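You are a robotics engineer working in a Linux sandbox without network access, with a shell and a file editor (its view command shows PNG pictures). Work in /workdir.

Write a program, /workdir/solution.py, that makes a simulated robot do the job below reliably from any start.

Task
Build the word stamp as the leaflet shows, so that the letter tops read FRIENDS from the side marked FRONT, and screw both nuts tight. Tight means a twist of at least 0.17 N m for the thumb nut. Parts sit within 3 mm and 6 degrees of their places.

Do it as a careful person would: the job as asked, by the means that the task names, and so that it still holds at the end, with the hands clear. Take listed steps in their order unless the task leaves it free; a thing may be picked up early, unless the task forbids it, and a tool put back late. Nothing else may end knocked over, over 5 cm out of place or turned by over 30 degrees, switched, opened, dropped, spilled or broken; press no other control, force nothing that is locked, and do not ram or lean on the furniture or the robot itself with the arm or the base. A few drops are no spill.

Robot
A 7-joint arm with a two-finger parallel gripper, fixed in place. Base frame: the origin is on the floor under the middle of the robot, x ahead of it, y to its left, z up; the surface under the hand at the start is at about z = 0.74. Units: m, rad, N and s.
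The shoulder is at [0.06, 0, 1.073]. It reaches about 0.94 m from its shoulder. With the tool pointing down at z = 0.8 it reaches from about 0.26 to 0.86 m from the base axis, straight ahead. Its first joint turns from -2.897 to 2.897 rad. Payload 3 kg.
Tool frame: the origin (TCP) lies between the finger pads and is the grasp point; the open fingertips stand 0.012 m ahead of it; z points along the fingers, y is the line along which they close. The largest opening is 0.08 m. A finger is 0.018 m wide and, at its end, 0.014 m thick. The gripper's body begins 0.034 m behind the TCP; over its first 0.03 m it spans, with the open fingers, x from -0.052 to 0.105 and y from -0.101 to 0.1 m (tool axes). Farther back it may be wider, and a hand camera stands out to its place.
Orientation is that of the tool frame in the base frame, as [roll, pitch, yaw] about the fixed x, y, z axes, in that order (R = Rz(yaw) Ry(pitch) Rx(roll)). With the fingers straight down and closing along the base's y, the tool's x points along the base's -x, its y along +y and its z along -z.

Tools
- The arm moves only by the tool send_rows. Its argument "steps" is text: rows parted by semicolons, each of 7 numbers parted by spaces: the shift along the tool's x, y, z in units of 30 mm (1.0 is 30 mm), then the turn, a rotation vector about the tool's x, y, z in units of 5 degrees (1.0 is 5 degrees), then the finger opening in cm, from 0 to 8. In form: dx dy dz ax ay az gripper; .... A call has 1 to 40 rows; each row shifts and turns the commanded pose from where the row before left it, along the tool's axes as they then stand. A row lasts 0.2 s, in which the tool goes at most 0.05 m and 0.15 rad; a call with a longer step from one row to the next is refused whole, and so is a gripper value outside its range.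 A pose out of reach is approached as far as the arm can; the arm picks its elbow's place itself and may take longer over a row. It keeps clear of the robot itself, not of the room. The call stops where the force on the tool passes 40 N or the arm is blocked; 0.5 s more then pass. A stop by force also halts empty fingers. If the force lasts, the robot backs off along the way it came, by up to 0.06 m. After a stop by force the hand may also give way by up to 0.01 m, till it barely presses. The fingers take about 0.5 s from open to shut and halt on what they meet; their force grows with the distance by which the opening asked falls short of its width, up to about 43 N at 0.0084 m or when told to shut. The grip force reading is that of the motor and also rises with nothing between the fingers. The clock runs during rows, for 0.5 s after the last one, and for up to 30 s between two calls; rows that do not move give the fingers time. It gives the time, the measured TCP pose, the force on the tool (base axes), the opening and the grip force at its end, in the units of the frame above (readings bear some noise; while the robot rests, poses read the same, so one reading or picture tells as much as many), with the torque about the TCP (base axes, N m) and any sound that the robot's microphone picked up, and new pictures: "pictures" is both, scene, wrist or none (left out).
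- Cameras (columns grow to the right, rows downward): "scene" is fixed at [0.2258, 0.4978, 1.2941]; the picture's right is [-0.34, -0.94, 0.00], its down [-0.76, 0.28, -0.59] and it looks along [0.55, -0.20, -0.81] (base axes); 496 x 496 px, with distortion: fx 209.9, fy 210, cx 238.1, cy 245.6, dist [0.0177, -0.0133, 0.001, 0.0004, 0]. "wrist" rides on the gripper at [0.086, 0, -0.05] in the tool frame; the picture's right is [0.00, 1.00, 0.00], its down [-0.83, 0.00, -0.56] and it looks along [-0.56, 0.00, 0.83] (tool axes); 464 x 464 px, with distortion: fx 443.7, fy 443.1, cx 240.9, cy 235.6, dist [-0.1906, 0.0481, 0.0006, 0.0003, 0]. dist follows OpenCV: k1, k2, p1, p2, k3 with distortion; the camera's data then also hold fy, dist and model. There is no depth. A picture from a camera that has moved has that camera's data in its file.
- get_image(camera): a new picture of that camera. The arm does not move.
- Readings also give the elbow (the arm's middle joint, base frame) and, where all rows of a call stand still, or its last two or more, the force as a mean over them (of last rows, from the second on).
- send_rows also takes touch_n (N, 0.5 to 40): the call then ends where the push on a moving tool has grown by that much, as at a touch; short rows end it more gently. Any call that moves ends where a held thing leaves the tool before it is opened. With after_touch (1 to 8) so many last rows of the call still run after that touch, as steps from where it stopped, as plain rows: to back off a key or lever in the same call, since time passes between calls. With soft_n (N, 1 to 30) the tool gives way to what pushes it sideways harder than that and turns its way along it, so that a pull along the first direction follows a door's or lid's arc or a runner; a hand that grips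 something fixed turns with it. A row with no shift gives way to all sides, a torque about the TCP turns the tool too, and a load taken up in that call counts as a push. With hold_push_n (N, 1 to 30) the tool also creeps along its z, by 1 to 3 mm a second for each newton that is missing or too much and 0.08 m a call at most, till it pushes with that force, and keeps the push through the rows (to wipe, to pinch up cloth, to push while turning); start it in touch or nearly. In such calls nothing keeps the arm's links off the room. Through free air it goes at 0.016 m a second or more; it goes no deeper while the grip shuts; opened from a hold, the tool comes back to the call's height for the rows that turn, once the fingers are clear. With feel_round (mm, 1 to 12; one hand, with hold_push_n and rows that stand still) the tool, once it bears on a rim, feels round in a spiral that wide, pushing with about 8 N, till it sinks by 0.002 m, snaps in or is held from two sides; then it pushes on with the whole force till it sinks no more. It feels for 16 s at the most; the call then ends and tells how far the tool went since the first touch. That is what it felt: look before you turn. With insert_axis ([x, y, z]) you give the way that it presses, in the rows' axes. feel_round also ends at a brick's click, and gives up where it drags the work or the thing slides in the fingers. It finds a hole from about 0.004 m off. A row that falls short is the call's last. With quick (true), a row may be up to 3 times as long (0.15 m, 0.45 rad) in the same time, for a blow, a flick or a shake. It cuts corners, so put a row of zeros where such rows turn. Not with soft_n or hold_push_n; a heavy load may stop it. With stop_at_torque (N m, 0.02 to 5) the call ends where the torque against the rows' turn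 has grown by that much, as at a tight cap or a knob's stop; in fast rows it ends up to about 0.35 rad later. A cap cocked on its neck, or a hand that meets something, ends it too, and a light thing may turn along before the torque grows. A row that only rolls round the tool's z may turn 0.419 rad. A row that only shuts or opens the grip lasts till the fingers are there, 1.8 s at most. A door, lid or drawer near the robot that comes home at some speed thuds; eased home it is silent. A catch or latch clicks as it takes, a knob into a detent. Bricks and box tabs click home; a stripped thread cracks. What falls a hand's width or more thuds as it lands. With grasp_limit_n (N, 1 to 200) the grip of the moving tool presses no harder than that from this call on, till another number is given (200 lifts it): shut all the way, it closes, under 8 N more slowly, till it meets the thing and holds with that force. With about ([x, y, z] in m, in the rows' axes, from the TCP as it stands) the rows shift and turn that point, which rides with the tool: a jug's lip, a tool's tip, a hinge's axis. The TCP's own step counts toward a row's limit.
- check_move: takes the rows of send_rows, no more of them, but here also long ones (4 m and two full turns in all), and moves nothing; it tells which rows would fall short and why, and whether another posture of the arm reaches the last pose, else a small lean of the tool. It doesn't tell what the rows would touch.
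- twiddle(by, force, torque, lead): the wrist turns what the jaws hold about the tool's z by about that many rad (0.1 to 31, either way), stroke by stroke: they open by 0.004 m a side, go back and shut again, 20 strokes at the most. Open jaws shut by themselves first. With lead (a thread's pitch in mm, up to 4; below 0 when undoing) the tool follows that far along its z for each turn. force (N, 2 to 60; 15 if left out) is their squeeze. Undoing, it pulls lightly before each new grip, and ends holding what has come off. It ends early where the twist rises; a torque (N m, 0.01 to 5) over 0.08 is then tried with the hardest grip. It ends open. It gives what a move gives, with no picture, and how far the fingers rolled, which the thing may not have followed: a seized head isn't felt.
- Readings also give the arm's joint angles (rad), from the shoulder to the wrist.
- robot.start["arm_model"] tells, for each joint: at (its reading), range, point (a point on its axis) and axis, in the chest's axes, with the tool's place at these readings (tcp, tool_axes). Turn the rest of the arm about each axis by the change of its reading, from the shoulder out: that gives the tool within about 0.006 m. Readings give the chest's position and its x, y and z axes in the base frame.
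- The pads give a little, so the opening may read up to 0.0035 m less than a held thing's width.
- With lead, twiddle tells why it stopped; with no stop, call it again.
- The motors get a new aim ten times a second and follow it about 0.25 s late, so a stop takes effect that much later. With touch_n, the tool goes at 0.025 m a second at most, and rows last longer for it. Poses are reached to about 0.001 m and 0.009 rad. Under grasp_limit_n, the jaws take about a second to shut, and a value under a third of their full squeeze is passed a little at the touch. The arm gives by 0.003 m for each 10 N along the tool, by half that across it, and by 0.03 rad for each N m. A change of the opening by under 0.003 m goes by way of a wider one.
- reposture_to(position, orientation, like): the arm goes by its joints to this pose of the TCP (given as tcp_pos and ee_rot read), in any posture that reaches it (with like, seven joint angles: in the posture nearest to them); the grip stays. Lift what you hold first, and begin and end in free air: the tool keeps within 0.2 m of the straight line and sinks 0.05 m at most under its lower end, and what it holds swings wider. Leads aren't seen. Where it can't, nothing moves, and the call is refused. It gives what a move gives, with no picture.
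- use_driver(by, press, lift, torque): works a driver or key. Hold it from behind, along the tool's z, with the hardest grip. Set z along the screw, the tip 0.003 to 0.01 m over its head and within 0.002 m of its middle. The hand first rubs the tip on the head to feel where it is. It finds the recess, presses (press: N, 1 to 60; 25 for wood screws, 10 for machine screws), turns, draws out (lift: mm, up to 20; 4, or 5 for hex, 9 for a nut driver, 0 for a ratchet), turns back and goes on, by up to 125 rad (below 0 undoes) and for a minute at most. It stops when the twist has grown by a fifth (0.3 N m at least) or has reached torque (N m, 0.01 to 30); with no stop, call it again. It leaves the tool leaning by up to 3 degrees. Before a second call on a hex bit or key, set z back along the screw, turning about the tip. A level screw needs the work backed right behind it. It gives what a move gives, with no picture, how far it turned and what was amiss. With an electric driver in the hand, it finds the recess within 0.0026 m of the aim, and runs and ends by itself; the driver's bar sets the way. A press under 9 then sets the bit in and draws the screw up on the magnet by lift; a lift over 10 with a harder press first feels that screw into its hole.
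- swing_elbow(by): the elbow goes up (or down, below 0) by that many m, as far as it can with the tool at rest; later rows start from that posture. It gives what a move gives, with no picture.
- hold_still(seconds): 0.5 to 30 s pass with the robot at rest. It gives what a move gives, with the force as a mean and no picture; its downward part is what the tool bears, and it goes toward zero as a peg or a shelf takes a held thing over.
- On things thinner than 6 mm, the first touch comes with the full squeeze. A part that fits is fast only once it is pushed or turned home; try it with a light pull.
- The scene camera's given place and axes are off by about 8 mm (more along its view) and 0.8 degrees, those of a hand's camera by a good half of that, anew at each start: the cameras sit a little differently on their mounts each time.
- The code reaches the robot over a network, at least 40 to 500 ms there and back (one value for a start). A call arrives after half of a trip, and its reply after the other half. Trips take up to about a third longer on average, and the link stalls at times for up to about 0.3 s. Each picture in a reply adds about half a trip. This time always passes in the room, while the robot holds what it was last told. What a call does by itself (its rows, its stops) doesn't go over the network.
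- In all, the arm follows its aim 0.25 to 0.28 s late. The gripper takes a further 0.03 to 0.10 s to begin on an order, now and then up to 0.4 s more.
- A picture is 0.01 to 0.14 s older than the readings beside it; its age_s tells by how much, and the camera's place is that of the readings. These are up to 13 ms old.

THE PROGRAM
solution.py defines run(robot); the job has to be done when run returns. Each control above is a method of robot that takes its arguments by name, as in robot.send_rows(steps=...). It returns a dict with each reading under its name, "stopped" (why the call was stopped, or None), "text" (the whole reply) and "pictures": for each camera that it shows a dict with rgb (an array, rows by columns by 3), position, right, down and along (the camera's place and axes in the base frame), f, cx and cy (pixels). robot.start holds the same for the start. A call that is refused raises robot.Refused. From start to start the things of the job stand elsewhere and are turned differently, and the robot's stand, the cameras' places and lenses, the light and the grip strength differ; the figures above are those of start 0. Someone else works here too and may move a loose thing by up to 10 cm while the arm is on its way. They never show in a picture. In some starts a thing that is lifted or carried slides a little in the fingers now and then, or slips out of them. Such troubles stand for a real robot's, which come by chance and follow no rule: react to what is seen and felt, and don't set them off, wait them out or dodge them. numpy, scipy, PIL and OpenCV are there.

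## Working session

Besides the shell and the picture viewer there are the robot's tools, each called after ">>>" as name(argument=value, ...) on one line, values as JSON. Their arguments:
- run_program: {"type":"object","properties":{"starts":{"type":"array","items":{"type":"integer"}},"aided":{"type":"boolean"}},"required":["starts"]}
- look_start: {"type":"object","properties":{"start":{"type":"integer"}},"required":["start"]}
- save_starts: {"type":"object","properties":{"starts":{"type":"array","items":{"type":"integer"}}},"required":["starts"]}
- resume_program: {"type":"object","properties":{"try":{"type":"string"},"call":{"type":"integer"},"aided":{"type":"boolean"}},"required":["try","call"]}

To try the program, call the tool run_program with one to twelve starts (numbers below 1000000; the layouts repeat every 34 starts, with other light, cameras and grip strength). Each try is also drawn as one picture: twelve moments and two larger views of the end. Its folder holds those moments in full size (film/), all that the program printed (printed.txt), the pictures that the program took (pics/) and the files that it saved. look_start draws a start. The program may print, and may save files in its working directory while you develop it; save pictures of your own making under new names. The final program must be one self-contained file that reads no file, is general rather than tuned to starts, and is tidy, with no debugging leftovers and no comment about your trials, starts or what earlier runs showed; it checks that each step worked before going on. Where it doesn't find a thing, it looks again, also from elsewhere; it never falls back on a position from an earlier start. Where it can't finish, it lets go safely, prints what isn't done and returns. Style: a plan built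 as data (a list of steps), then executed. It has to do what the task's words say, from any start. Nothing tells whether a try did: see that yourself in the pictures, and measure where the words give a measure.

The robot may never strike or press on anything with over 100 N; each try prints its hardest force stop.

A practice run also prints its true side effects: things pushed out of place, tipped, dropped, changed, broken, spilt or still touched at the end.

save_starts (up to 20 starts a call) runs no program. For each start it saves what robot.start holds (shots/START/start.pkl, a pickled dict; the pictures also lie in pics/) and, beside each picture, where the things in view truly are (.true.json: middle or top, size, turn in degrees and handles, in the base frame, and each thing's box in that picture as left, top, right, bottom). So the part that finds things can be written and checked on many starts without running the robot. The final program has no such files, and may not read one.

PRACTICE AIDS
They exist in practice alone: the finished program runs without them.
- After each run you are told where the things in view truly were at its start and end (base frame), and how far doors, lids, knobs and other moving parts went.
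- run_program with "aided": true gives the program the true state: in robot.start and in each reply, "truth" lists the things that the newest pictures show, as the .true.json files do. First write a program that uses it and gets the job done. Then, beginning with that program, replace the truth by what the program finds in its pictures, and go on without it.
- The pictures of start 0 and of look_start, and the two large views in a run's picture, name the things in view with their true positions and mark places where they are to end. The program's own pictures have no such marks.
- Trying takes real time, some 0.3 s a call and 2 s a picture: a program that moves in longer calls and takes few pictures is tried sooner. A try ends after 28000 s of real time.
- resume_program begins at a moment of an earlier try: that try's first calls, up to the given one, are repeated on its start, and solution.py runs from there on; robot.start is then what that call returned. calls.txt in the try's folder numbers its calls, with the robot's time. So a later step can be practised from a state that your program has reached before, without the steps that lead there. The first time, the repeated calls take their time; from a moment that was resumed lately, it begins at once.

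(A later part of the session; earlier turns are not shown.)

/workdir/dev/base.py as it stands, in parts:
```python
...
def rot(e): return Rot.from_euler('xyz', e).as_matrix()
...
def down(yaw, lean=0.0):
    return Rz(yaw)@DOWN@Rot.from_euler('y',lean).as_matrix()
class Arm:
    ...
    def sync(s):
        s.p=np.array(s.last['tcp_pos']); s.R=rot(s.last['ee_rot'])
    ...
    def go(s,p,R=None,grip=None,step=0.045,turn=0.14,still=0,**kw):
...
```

>>> run_program(starts=[0], aided=true)

```text
start 0: the program ran to its end; ended at 24 s after 12 calls; force stops 0; side effects: none; picture: runs/004_start0/film.png
truly, at the start (base frame, m): red letter peg middle [0.541, 0.212, 0.758], turned -36.0 degrees; orange letter peg middle [0.503, 0.516, 0.767], turned -114.0 degrees; yellow letter peg middle [0.467, 0.483, 0.767], turned 7.0 degrees; green letter peg middle [0.388, 0.716, 0.767], turned -106.0 degrees; teal letter peg middle [0.363, 0.297, 0.758], turned 132.0 degrees; blue letter peg middle [0.504, 0.671, 0.767], turned -28.0 degrees; purple letter peg middle [0.249, 0.581, 0.767], turned -62.0 degrees; handle bar middle [0.648, 0.477, 0.765], turned 126.0 degrees; thumb nut middle [0.697, 0.223, 0.756], turned -4.0 degrees; thumb nut middle [0.73, 0.165, 0.756], turned 135.0 degrees; letter frame middle [0.568, 0.384, 0.794], turned -45.0 degrees
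truly, at the end (base frame, m): red letter peg middle [0.541, 0.212, 0.758], turned -36.0 degrees; orange letter peg middle [0.503, 0.516, 0.767], turned -114.0 degrees; yellow letter peg middle [0.467, 0.483, 0.767], turned 7.0 degrees; green letter peg middle [0.388, 0.716, 0.767], turned -106.0 degrees; teal letter peg middle [0.363, 0.297, 0.758], turned 132.0 degrees; blue letter peg middle [0.504, 0.671, 0.767], turned -28.0 degrees; purple letter peg middle [0.249, 0.581, 0.767], turned -62.0 degrees; handle bar middle [0.648, 0.477, 0.765], turned 126.0 degrees; thumb nut middle [0.697, 0.223, 0.756], turned -4.0 degrees; thumb nut middle [0.73, 0.165, 0.756], turned 135.0 degrees; letter frame middle [0.568, 0.384, 0.794], turned -45.0 degrees; pink letter peg middle [0.339, 0.542, 0.767], turned -45.0 degrees; word stamp board middle [0.593, 0.409, 0.757], turned -45.0 degrees; grey letter peg middle [0.389, 0.591, 0.767], turned -45.0 degrees; black letter peg middle [0.438, 0.641, 0.767], turned -45.0 degrees
36, 0.059], 'yaw': -45.0, 'tilt': 0, 'foot_top_z': [0.765, 0.824]}, {'name': 'word stamp board', 'centre': [0.593, 0.409, 0.757], 'size': [0.74, 0.28, 0.034], 'yaw': -45.0, 'tilt': 0, 'foot_top_z': [0.74, 0.774]}, {'name': 'black letter peg', 'centre': [0.438, 0.641, 0.767], 'size': [0.018, 0.024, 0.037], 'yaw': -45.0, 'tilt': 0, 'foot_top_z': [0.749, 0.786]}, {'name': 'grey letter peg', 'centre': [0.389, 0.591, 0.767], 'size': [0.018, 0.024, 0.037], 'yaw': -45.0, 'tilt': 0, 'foot_top_z': [0.749, 0.786]}, {'name': 'pink letter peg', 'centre': [0.339, 0.542, 0.767], 'size': [0.018, 0.024, 0.037], 'yaw': -45.0, 'tilt': 0, 'foot_top_z': [0.749, 0.786]}]
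go [0.758  0.438  1.0081] err mm [-1.6 -0.4 -1.3] deg [-0.09 -0.04  0.11] F [-0.4, -0.1, -0.1] gap 0.08 q [0.456, 0.988, 0.222, 0.763, -0.157, 1.232, -0.185] t 4.6 None
go [0.618  0.578  1.0081] err mm [ 0.2 -2.2  0.9] deg [-0.09 -0.04  0.11] F [0.3, -0.1, -0.7] gap 0.08 q [0.667, 0.834, 0.232, 1.035, -0.199, 1.117, 0.094] t 6.6 None
go [0.5179 0.3339 0.9718] err mm [1.3 2.1 0.8] deg [ 0.1  -0.23  0.13] F [0.2, 0.1, -0.5] gap 0.08 q [0.384, 0.183, 0.253, 2.11, -0.061, 0.852, -0.113] t 8.8 None
go [0.5984 0.4144 0.9803] err mm [-6.3 -3.8  0.8] deg [ 1.78 -1.33 -0.14] F [0.4, -0.3, -0.3] gap 0.08 q [0.607, 1.059, 0.192, 0.613, -0.201, 2.033, -0.075] t 10.8 None
go [0.5915 0.3475 0.8808] err mm [-3.  -0.9 -0.8] deg [ 1.48 -1.19  0.01] F [0.1, 0.3, -0.5] gap 0.08 q [0.349, 0.496, 0.243, 1.925, -0.161, 0.707, -0.105] t 13.0 None
go [0.5115 0.4275 0.8808] err mm [-1.8 -0.1 -0.8] deg [ 1.48 -1.19  0.01] F [0.0, 0.0, -0.4] gap 0.08 q [0.496, 0.469, 0.274, 1.974, -0.187, 0.688, 0.096] t 14.6 None
go [0.5979 0.4269 0.9468] err mm [-1.9 -6.9 -0.3] deg [ 1.48 -1.19  0.01] F [0.0, 0.5, 0.3] gap 0.08 q [0.436, 0.527, 0.265, 1.682, -0.157, 0.922, -0.028] t 16.2 None
go [0.7114 0.2014 0.8302] err mm [-1.8  0.6 -1.4] deg [ 1.48 -1.52  0.01] F [0.4, -0.1, -0.9] gap 0.08 q [0.14, 0.709, 0.178, 1.703, -0.15, 0.71, -0.4] t 18.6 None
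go [0.5464 0.2174 0.8239] err mm [-1.1 -1.4 -7.8] deg [ 1.44 -1.56  0.12] F [-0.5, 0.6, 0.4] gap 0.08 q [0.195, 0.407, 0.202, 2.304, -0.166, 0.41, -0.257] t 20.4 None
go [0.5187 0.1897 0.8343] err mm [-1.2 -0.3 -9.6] deg [ 1.45 -1.71  0.22] F [-0.4, 1.2, -0.6] gap 0.08 q [-0.199, 0.379, 0.524, 2.602, -0.021, -0.133, -0.506] t 22.0 None
go [0.3684 0.3024 0.8239] err mm [ -1.8  -0.6 -10.9] deg [ 1.48 -1.6   0.01] F [0.1, 1.4, 0.0] gap 0.08 q [0.721, 0.222, 0.047, 2.642, -0.045, 0.239, 0.026] t 24.1 None
```

```bash
cd /workdir; ls runs/004_start0 runs/004_start0/*/; cat runs/004_start0/calls.txt | cut -c1-200; head -c 2500 runs/004_start0/printed.txt | tail -c 900
cat > dev/mont.py <<'E'
import sys,cv2,numpy as np
out=sys.argv[1]; cols=int(sys.argv[2]); sc=float(sys.argv[3]); fs=sys.argv[4:]
ims=[]
for f in fs:
    im=cv2.imread(f); im=cv2.resize(im,None,fx=sc,fy=sc,interpolation=cv2.INTER_CUBIC if sc>1 else cv2.INTER_AREA)
    cv2.putText(im,f.split('/')[-1][:14],(2,12),0,0.45,(0,255,255),1); ims.append(im)
h=max(i.shape[0] for i in ims);w=max(i.shape[1] for i in ims)
rows=(len(ims)+cols-1)//cols
M=np.zeros((rows*h,cols*w,3),np.uint8)
for k,i in enumerate(ims): M[k//cols*h:k//cols*h+i.shape[0],k%cols*w:k%cols*w+i.shape[1]]=i
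cv2.imwrite(out,M)
E
P=runs/004_start0/pics; python3 dev/mont.py dev/a.png 2 1.6 $(ls $P/*wrist.png | sed -n 2,4p);  python3 dev/mont.py dev/b.png 3 1.1 $(ls $P/*wrist.png | sed -n 5,13p)
```

```text
runs/004_start0:
calls.txt
film
film.png
pics
printed.txt
solution.py

runs/004_start0/film/:
00_0s.png
01_0s.png
02_7s.png
03_7s.png
04_13s.png
05_13s.png
06_19s.png
07_19s.png
08_24s.png
09_24s.png
10_24s.png
11_24s.png

runs/004_start0/pics/:
000_scene.json
000_scene.png
000_wrist.json
000_wrist.png
001_wrist.json
001_wrist.png
002_wrist.json
002_wrist.png
003_wrist.json
003_wrist.png
005_wrist.json
005_wrist.png
006_wrist.json
006_wrist.png
007_wrist.json
007_wrist.png
009_wrist.json
009_wrist.png
010_wrist.json
010_wrist.png
011_wrist.json
011_wrist.png
013_wrist.json
013_wrist.png
014_wrist.json
014_wrist.png
015_wrist.json
015_wrist.png
1 3.0 s send_rows
2 4.6 s send_rows
3 6.6 s send_rows
4 8.8 s send_rows
5 10.8 s send_rows
6 13.0 s send_rows
7 14.6 s send_rows
8 16.2 s send_rows
9 18.6 s send_rows
10 20.4 s send_rows
11 22.0 s send_rows
12 24.1 s send_rows
, 0.824]}]
go [0.6438 0.4638 1.0727] err mm [-0.1 -1.6 -2. ] deg [-0.09 -0.04  0.11] F [0.2, 0.2, 0.2] gap 0.08 q [0.464, 0.548, 0.269, 1.36, -0.14, 1.08, -0.047] t 3.0 None
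time_s: 3.0
tcp_pos: [0.6437, 0.4622, 1.0707]
ee_rot: [-3.14, 0.174, -2.354]
wrist_force: [0.2, 0.2, 0.2]
mean force: [0.28, 0.8, 0.25]
moment: [-0.03, 0.0, -0.01]
finger_gap: 0.08
finger_force: 0.0
joint angles: [0.464, 0.548, 0.269, 1.36, -0.14, 1.08, -0.047]
elbow: [0.2573, 0.1258, 1.3028]
joints allow a turn about the tool's z of: [2.269, -3.84]
chest position: [-0.0001, -0.0, 1.0729]
chest axes: [[1.0, 0.0, 0.0], [0.0, 1.0, 0.0], [0.0, 0.0, 1.0]]
[{'name': 'red letter peg', 'centre': [0.541, 0.212, 0.758], 'size': [0.018, 0.024, 0.037], 'yaw': -36.0, 'tilt': 0, 'foot_top_z': [0.74, 0.777]}, {'name': 'orange letter peg', 'centre': [0.503, 0.516, 0.767], 'size': [0.018, 0.024, 0.037], 'yaw': -114.0, 'tilt': 0, 'fo
```

View /workdir/dev/a.png

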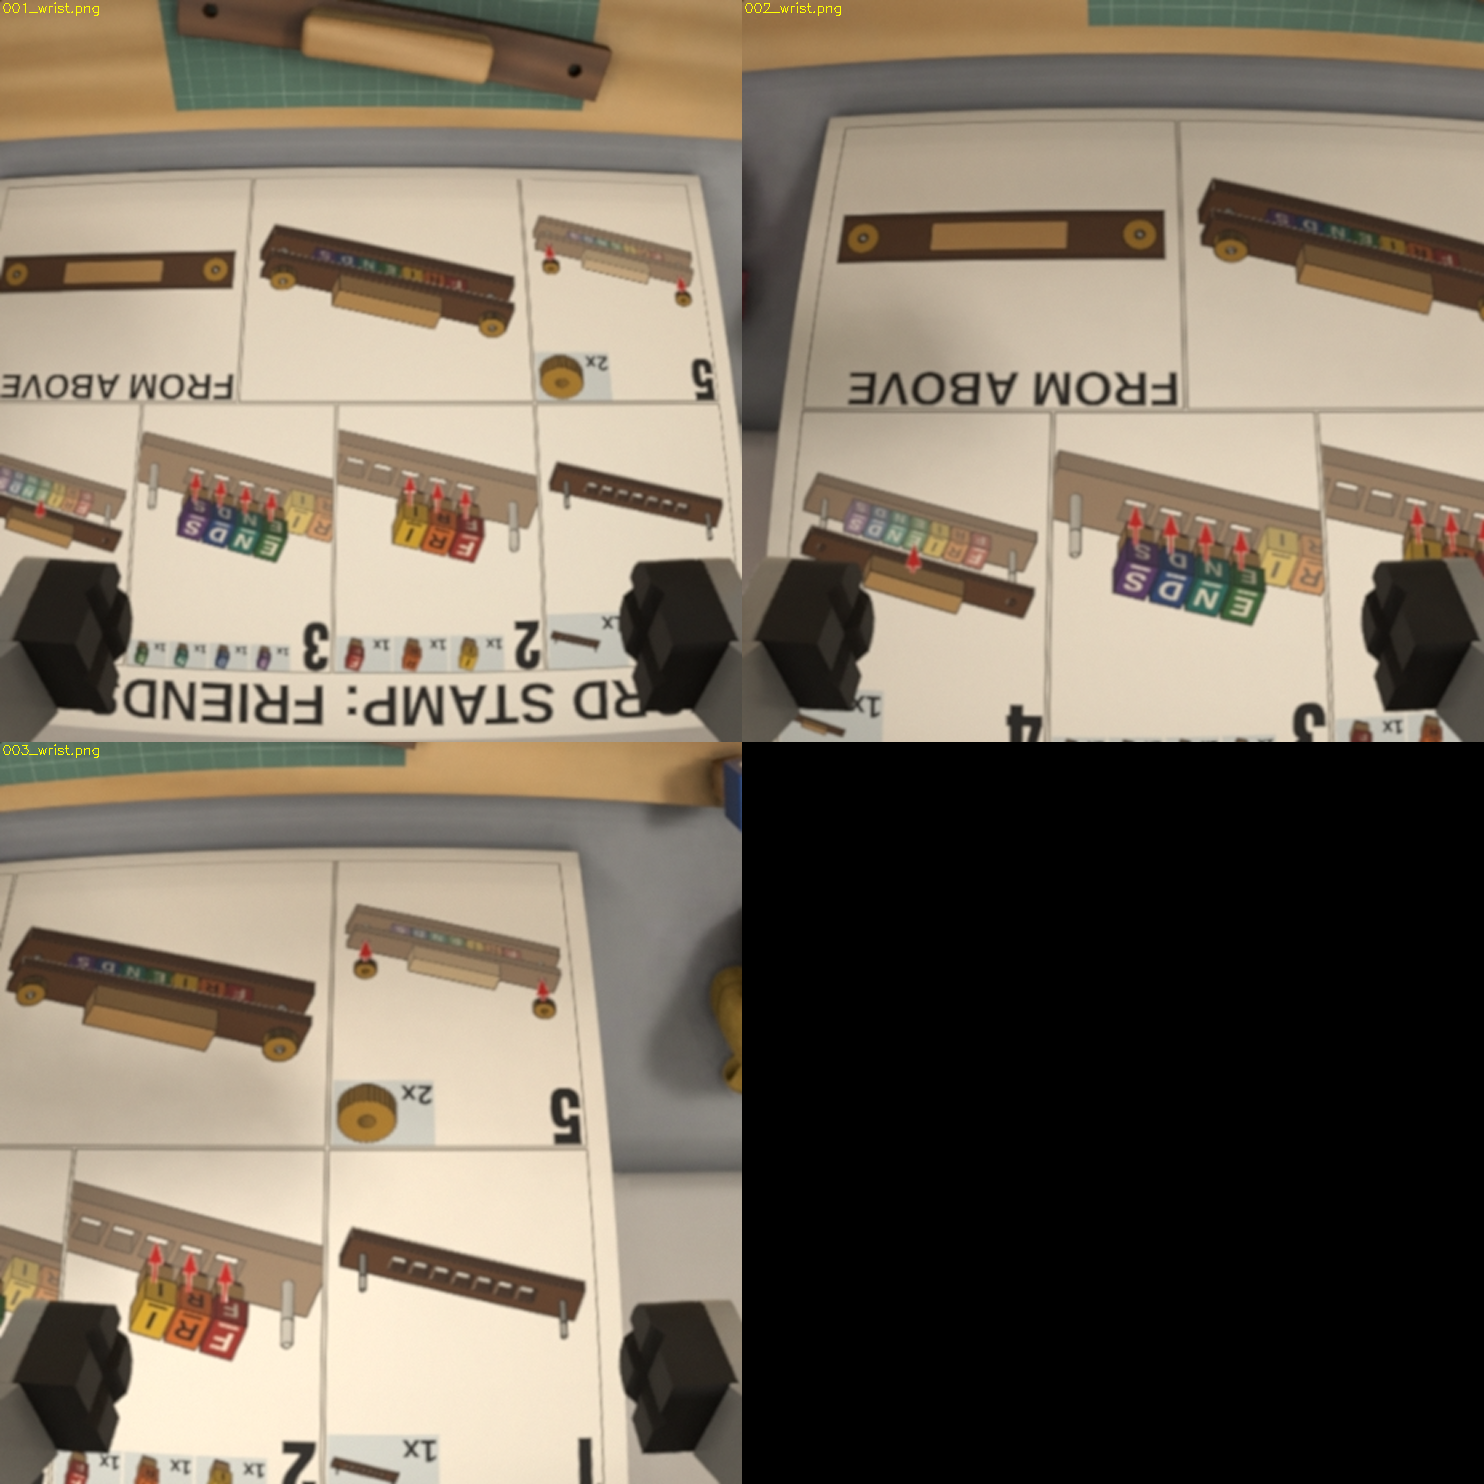

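View /workdir/dev/b.png

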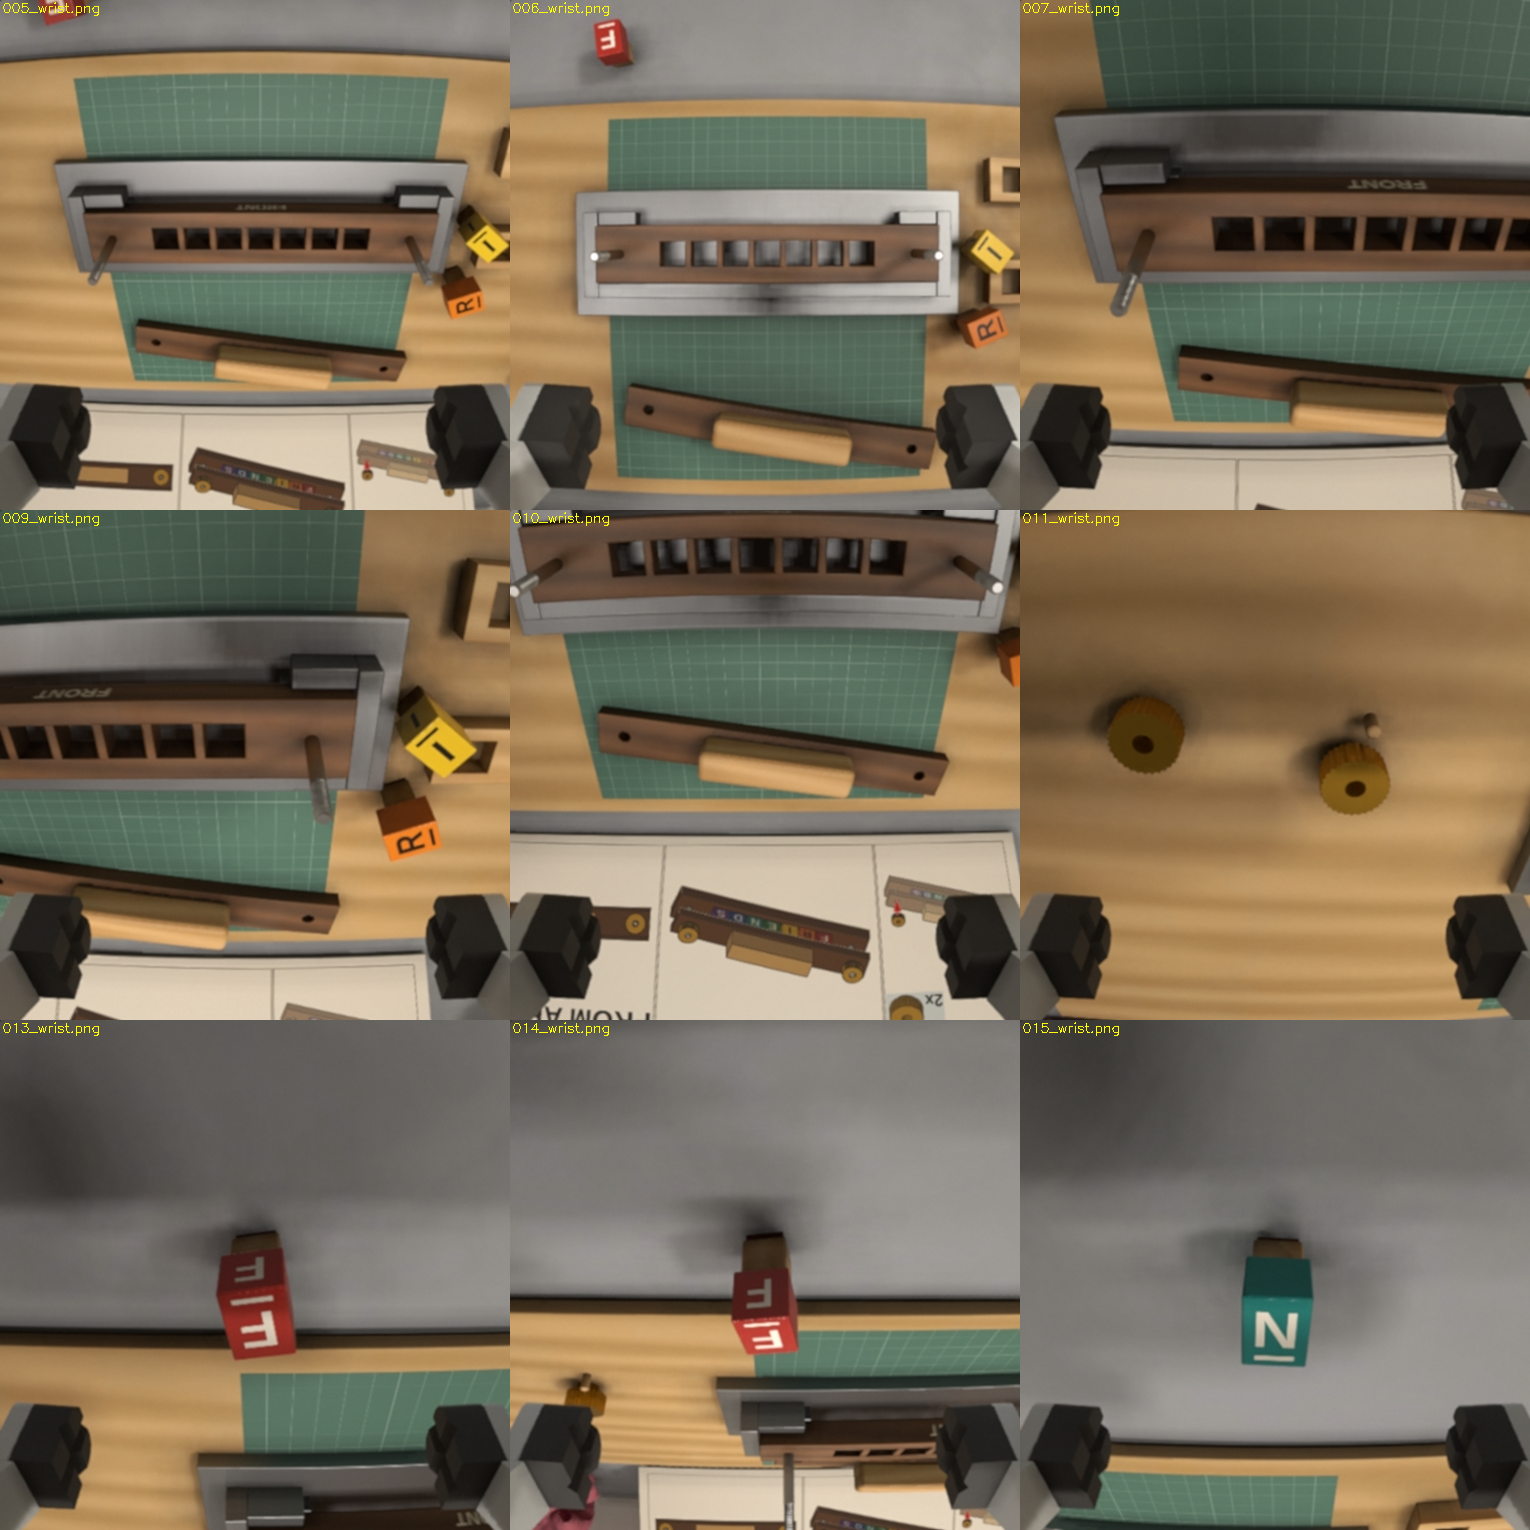

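```bash
cd /workdir; cat > dev/top.py <<'E'
import pickle,cv2,numpy as np,sys
def proj(c,P):
    d=P-c['position']; z=d@c['along']; x=d@c['right']/z; y=d@c['down']/z
    k1,k2,p1,p2,k3=c['dist']; r=x*x+y*y; g=1+k1*r+k2*r*r+k3*r**3
    return np.stack([c['f']*(x*g+2*p1*x*y+p2*(r+2*x*x))+c['cx'],c['fy']*(y*g+p1*(r+2*y*y)+2*p2*x*y)+c['cy']],-1)
if __name__=='__main__':
  ims=[]
  for s in map(int,sys.argv[1:]):
    d=pickle.load(open(f'shots/{s}/start.pkl','rb')); c=d['pictures']['scene']
    X,Y=np.meshgrid(np.arange(1.1,0.0,-0.003),np.arange(0.95,-0.7,-0.003),indexing='ij')
    uv=proj(c,np.stack([X,Y,X*0+0.755],-1)).astype(np.float32)
    im=cv2.remap(c['rgb'][:,:,::-1].copy(),uv[...,0],uv[...,1],cv2.INTER_LINEAR)
    cv2.putText(im,str(s),(5,20),0,0.7,(0,255,255),2); ims.append(im)
  cv2.imwrite('dev/a.png',np.vstack([np.hstack(ims[i:i+3]) for i in range(0,len(ims),3)]))
E
python3 dev/top.py 2 3 4 5 7 8 10 14 15 18 28 31
python3 - <<'E'
import pickle
for s in range(0,34,4):
    d=pickle.load(open(f'/workdir/shots/{s}/start.pkl','rb')); c=d['pictures']['wrist']
    print(s,c['f'],c['fy'],c['cx'],c['cy'],c['dist'],c['right'],c['along'],c['rgb'].mean((0,1)).round(),d['pictures']['scene']['dist'],d['arm_model']['range'][6])
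E
```

```text
0 443.7 443.1 240.9 235.6 [-0.1906  0.0481  0.0006  0.0003  0.    ] [ 1.4e-03  1.0e+00 -5.0e-04] [ 0.5619 -0.0012 -0.8273] [156. 144. 128.] [ 0.0177 -0.0133  0.001   0.0004  0.    ] [-3.64774, 2.07694]
4 443.7 443.1 240.9 235.6 [-0.1906  0.0481  0.0006  0.0003  0.    ] [-0.e+00  1.e+00 -9.e-04] [ 5.634e-01 -7.000e-04 -8.262e-01] [150. 131. 106.] [ 0.0177 -0.0133  0.001   0.0004  0.    ] [-3.64774, 2.07694]
8 443.7 443.1 240.9 235.6 [-0.1906  0.0481  0.0006  0.0003  0.    ] [2.0e-04 1.0e+00 1.7e-03] [ 0.5621  0.0012 -0.827 ] [124. 121. 111.] [ 0.0177 -0.0133  0.001   0.0004  0.    ] [-3.64774, 2.07694]
12 443.7 443.1 240.9 235.6 [-0.1906  0.0481  0.0006  0.0003  0.    ] [ 6.e-04  1.e+00 -5.e-04] [ 5.619e-01 -8.000e-04 -8.272e-01] [134. 126. 111.] [ 0.0177 -0.0133  0.001   0.0004  0.    ] [-3.64774, 2.07694]
16 443.7 443.1 240.9 235.6 [-0.1906  0.0481  0.0006  0.0003  0.    ] [ 3.e-04  1.e+00 -3.e-04] [ 5.621e-01 -4.000e-04 -8.271e-01] [129. 121. 113.] [ 0.0177 -0.0133  0.001   0.0004  0.    ] [-3.64774, 2.07694]
20 443.7 443.1 240.9 235.6 [-0.1906  0.0481  0.0006  0.0003  0.    ] [ 0.0015  1.     -0.    ] [ 5.627e-01 -8.000e-04 -8.266e-01] [118. 104.  93.] [ 0.0177 -0.0133  0.001   0.0004  0.    ] [-3.64774, 2.07694]
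24 443.7 443.1 240.9 235.6 [-0.1906  0.0481  0.0006  0.0003  0.    ] [-4.0e-04  1.0e+00 -1.5e-03] [ 0.5626 -0.0009 -0.8267] [119. 112.  98.] [ 0.0177 -0.0133  0.001   0.0004  0.    ] [-3.64774, 2.07694]
28 443.7 443.1 240.9 235.6 [-0.1906  0.0481  0.0006  0.0003  0.    ] [3.e-04 1.e+00 4.e-04] [ 5.621e-01  2.000e-04 -8.270e-01] [126. 112.  97.] [ 0.0177 -0.0133  0.001   0.0004  0.    ] [-3.64774, 2.07694]
32 443.7 443.1 240.9 235.6 [-0.1906  0.0481  0.0006  0.0003  0.    ] [4.e-04 1.e+00 5.e-04] [ 5.627e-01  2.000e-04 -8.267e-01] [103. 101.  93.] [ 0.0177 -0.0133  0.001   0.0004  0.    ] [-3.64774, 2.07694]
```

View /workdir/dev/a.png

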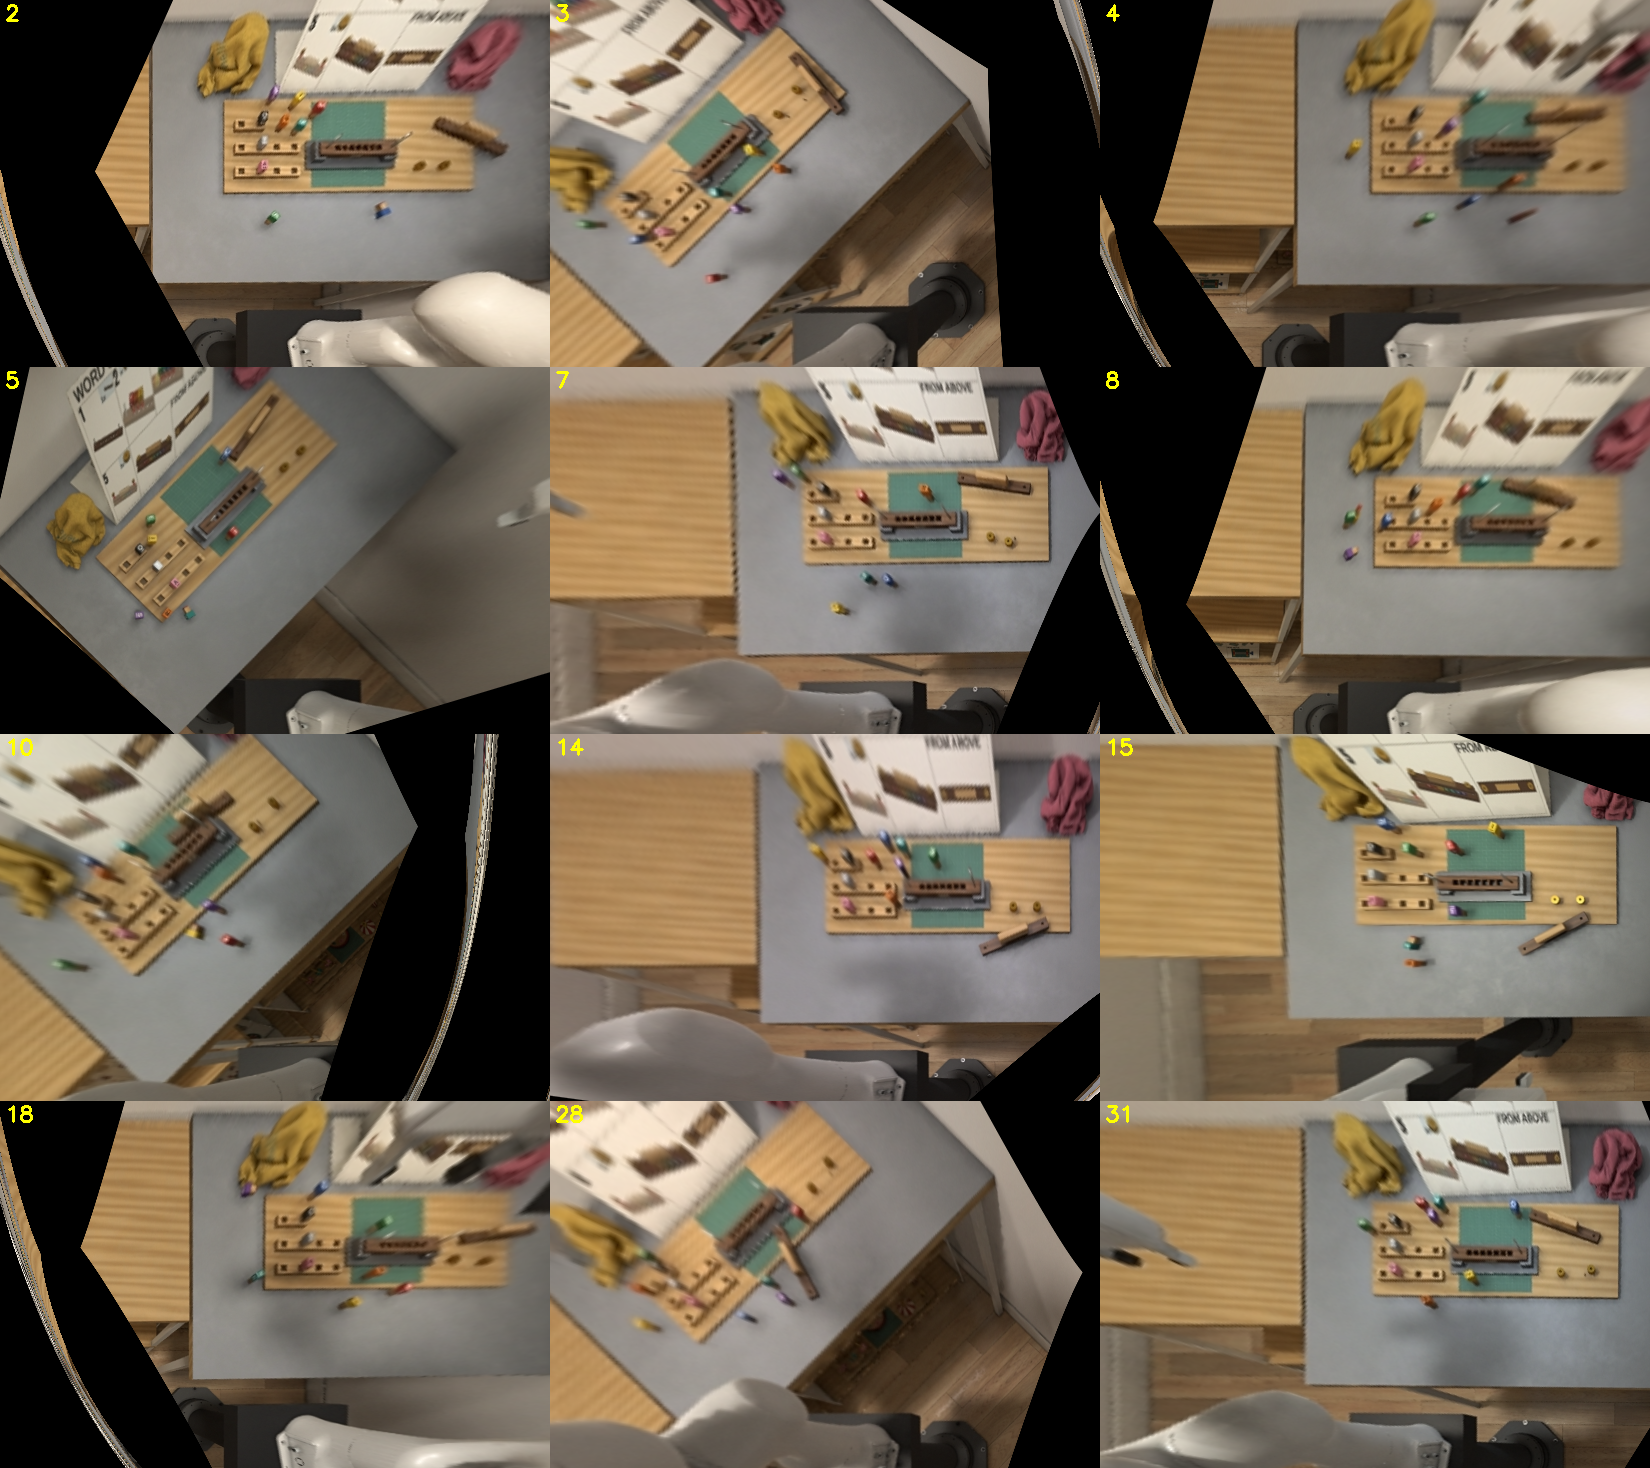

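```bash
cd /workdir; cat dev/base.py > solution.py; cat >> solution.py <<'E'
def run(robot):
    a=Arm(robot)
    y=np.radians(90)
    P=np.array([0.40,-0.05,0.88])
    a.go(P,down(y),grip=3,still=2)
    print(robot.check_move(steps='0 0 1 0 0 0 3; 0 0 0 0 12 0 3'))
    print(robot.check_move(steps='0 20 1 0 0 0 3; 0 0 0 0 12 0 3'))
    for i in range(3):
        a.go(P,still=2)
    a.go(P+[0.0005,0,0],still=2)
    a.go(P+[0.001,0,0],still=2)
    a.go(P+[0.001,0.0005,0],still=2)
    a.go(P+[0.001,0.001,0],still=2)
    a.go(P+[0.001,0.001,0.001],still=2)
    for lean,roll in [(0,0),(-20,0),(-30,0),(-40,0),(-50,0),(35,0),(45,0),(55,0),(65,0),(75,0),(0,20),(0,30),(0,-30)]:
        R=down(y,np.radians(lean))@Rot.from_euler('x',np.radians(roll)).as_matrix()
        a.sync()
        a.go(P-[0,0,0.04],R,still=2,pictures='scene' if lean in(0,65,-40) and roll==0 else 'none')
        a.sync()
        r=a.go(P-[0,0,0.145],R,step=0.003,touch_n=3)
        print('PROBE',lean,roll,r['tcp_pos'],np.round(np.degrees(Rot.from_matrix(rot(r['ee_rot'])@R.T).as_rotvec()),2),r['wrist_force'],r['moment'])
        if lean==0 and roll==0: print(r['text'])
        a.sync()
        a.go(P-[0,0,0.04],R)
E
```

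```text
(no output)
```

>>> run_program(starts=[14])

```text
start 14: the program ran to its end; ended at 142 s after 50 calls; force stops 1, the hardest at 40 N; side effects: none; picture: runs/005_start14/film.png
truly, at the start (base frame, m): red letter peg middle [0.713, -0.028, 0.767], turned 28.0 degrees; orange letter peg middle [0.596, -0.083, 0.767], turned -128.0 degrees; yellow letter peg middle [0.726, 0.129, 0.767], turned -7.0 degrees; green letter peg middle [0.713, -0.204, 0.767], turned 71.0 degrees; teal letter peg middle [0.743, -0.114, 0.767], turned -14.0 degrees; blue letter peg middle [0.762, -0.066, 0.767], turned -91.0 degrees; purple letter peg middle [0.685, -0.109, 0.767], turned 113.0 degrees; handle bar middle [0.499, -0.43, 0.763], turned -69.0 degrees; thumb nut middle [0.583, -0.43, 0.756], turned 90.0 degrees; thumb nut middle [0.583, -0.5, 0.756], turned 90.0 degrees; pink letter peg middle [0.573, 0.043, 0.767], turned -90.0 degrees
truly, at the end (base frame, m): orange letter peg middle [0.596, -0.083, 0.767], turned -128.0 degrees; green letter peg middle [0.713, -0.204, 0.767], turned 71.0 degrees; teal letter peg middle [0.743, -0.114, 0.767], turned -14.0 degrees; blue letter peg middle [0.762, -0.066, 0.767], turned -91.0 degrees; purple letter peg middle [0.685, -0.109, 0.767], turned 113.0 degrees; handle bar middle [0.499, -0.43, 0.763], turned -69.0 degrees; thumb nut middle [0.583, -0.43, 0.756], turned 90.0 degrees; thumb nut middle [0.583, -0.5, 0.756], turned 90.0 degrees; letter frame middle [0.623, -0.23, 0.794], turned -90.0 degrees; word stamp board middle [0.658, -0.23, 0.757], turned -90.0 degrees
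 23: the force on the tool changed by as much as was asked; the commanded pose now lies on the row's line, as far along as the tool got
PROBE 75 0 [0.4003, -0.0533, 0.7785] [ 0.11 -0.05  0.02] [0.7, -0.3, -0.1] [0.0, -0.03, 0.01]
go [ 0.4  -0.05  0.84] err mm [-2.9  1.3  0.9] deg [-0.17 -0.08  0.13] F [0.0, 0.0, 0.0] gap 0.0299 q [0.976, 0.431, -0.559, 2.599, -1.011, 1.201, -0.269] t 108.7 None
go [ 0.4  -0.05  0.84] err mm [2.9 0.4 0. ] deg [-0.4  -0.09 -0.18] F [0.0, -0.7, 0.0] gap 0.0299 q [-1.265, 0.168, 0.838, 2.69, -2.304, -0.028, 0.284] t 113.8 None
go [ 0.4   -0.05   0.735] err mm [ 0.1 -0.6 26.5] deg [ 0.    0.31 -0.13] F [-0.4, 0.3, 0.6] gap 0.0299 q [-1.241, 0.531, 0.754, 2.641, -2.456, 0.253, 0.267] t 120.3 stopped in row 29: the force on the tool changed by as much as was asked; the commanded pose now lies on the row's line, as far along as the tool got
PROBE 0 20 [0.4001, -0.0506, 0.7615] [ 0.    0.31 -0.13] [-0.4, 0.3, 0.6] [0.02, 0.02, 0.0]
go [ 0.4  -0.05  0.84] err mm [1.1 0.9 0.3] deg [ 0.   -0.43  0.27] F [-0.4, -0.8, -0.6] gap 0.0299 q [-1.318, 0.176, 0.888, 2.688, -2.344, -0.028, 0.314] t 122.2 None
go [ 0.4  -0.05  0.84] err mm [-1.3  0.2 -1. ] deg [-0.   0.   0.1] F [0.3, 0.8, 0.7] gap 0.0299 q [-1.798, 0.356, 1.344, 2.756, -2.672, 0.182, 0.538] t 124.5 None
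go [ 0.4   -0.05   0.735] err mm [-2.5 -0.5 30.3] deg [-0.    0.11  0.1 ] F [-0.3, -0.6, 1.3] gap 0.0298 q [-1.534, 0.665, 0.958, 2.721, -2.747, 0.431, 0.375] t 130.6 stopped in row 26: the force on the tool changed by as much as was asked; the commanded pose now lies on the row's line, as far along as the tool got
PROBE 0 30 [0.3975, -0.0505, 0.7653] [-0.    0.11  0.1 ] [-0.3, -0.6, 1.3] [-0.01, 0.04, 0.04]
go [ 0.4  -0.05  0.84] err mm [-0.2  0.3  0. ] deg [-0.11  0.11 -0.01] F [-0.3, 0.1, -0.6] gap 0.0299 q [-1.831, 0.389, 1.351, 2.766, -2.597, 0.199, 0.426] t 131.7 None
go [ 0.4  -0.05  0.84] err mm [ 0.3  0.3 -1.1] deg [ -0.04 -26.41  -0.18] F [0.6, 0.3, 0.3] gap 0.0299 q [0.248, 0.394, -0.469, 2.297, -2.838, -0.572, 1.119] t 135.7 None
go [ 0.4   -0.05   0.735] err mm [-8.   1.7 42. ] deg [ -0.63 -19.6    0.1 ] F [-0.6, 0.2, 0.2] gap 0.0299 q [0.166, 0.606, -0.36, 2.203, -2.834, -0.567, 1.143] t 141.3 None
PROBE 0 -30 [0.392, -0.0483, 0.777] [ -0.63 -19.6    0.1 ] [-0.6, 0.2, 0.2] [0.04, 0.02, -0.01]
go [ 0.4  -0.05  0.84] err mm [ -9.4   1.9 -63.1] deg [ -0.63 -19.6    0.1 ] F [-0.4, -0.8, 0.4] gap 0.0299 q [0.166, 0.602, -0.36, 2.208, -2.834, -0.565, 1.141] t 142.2 None
```

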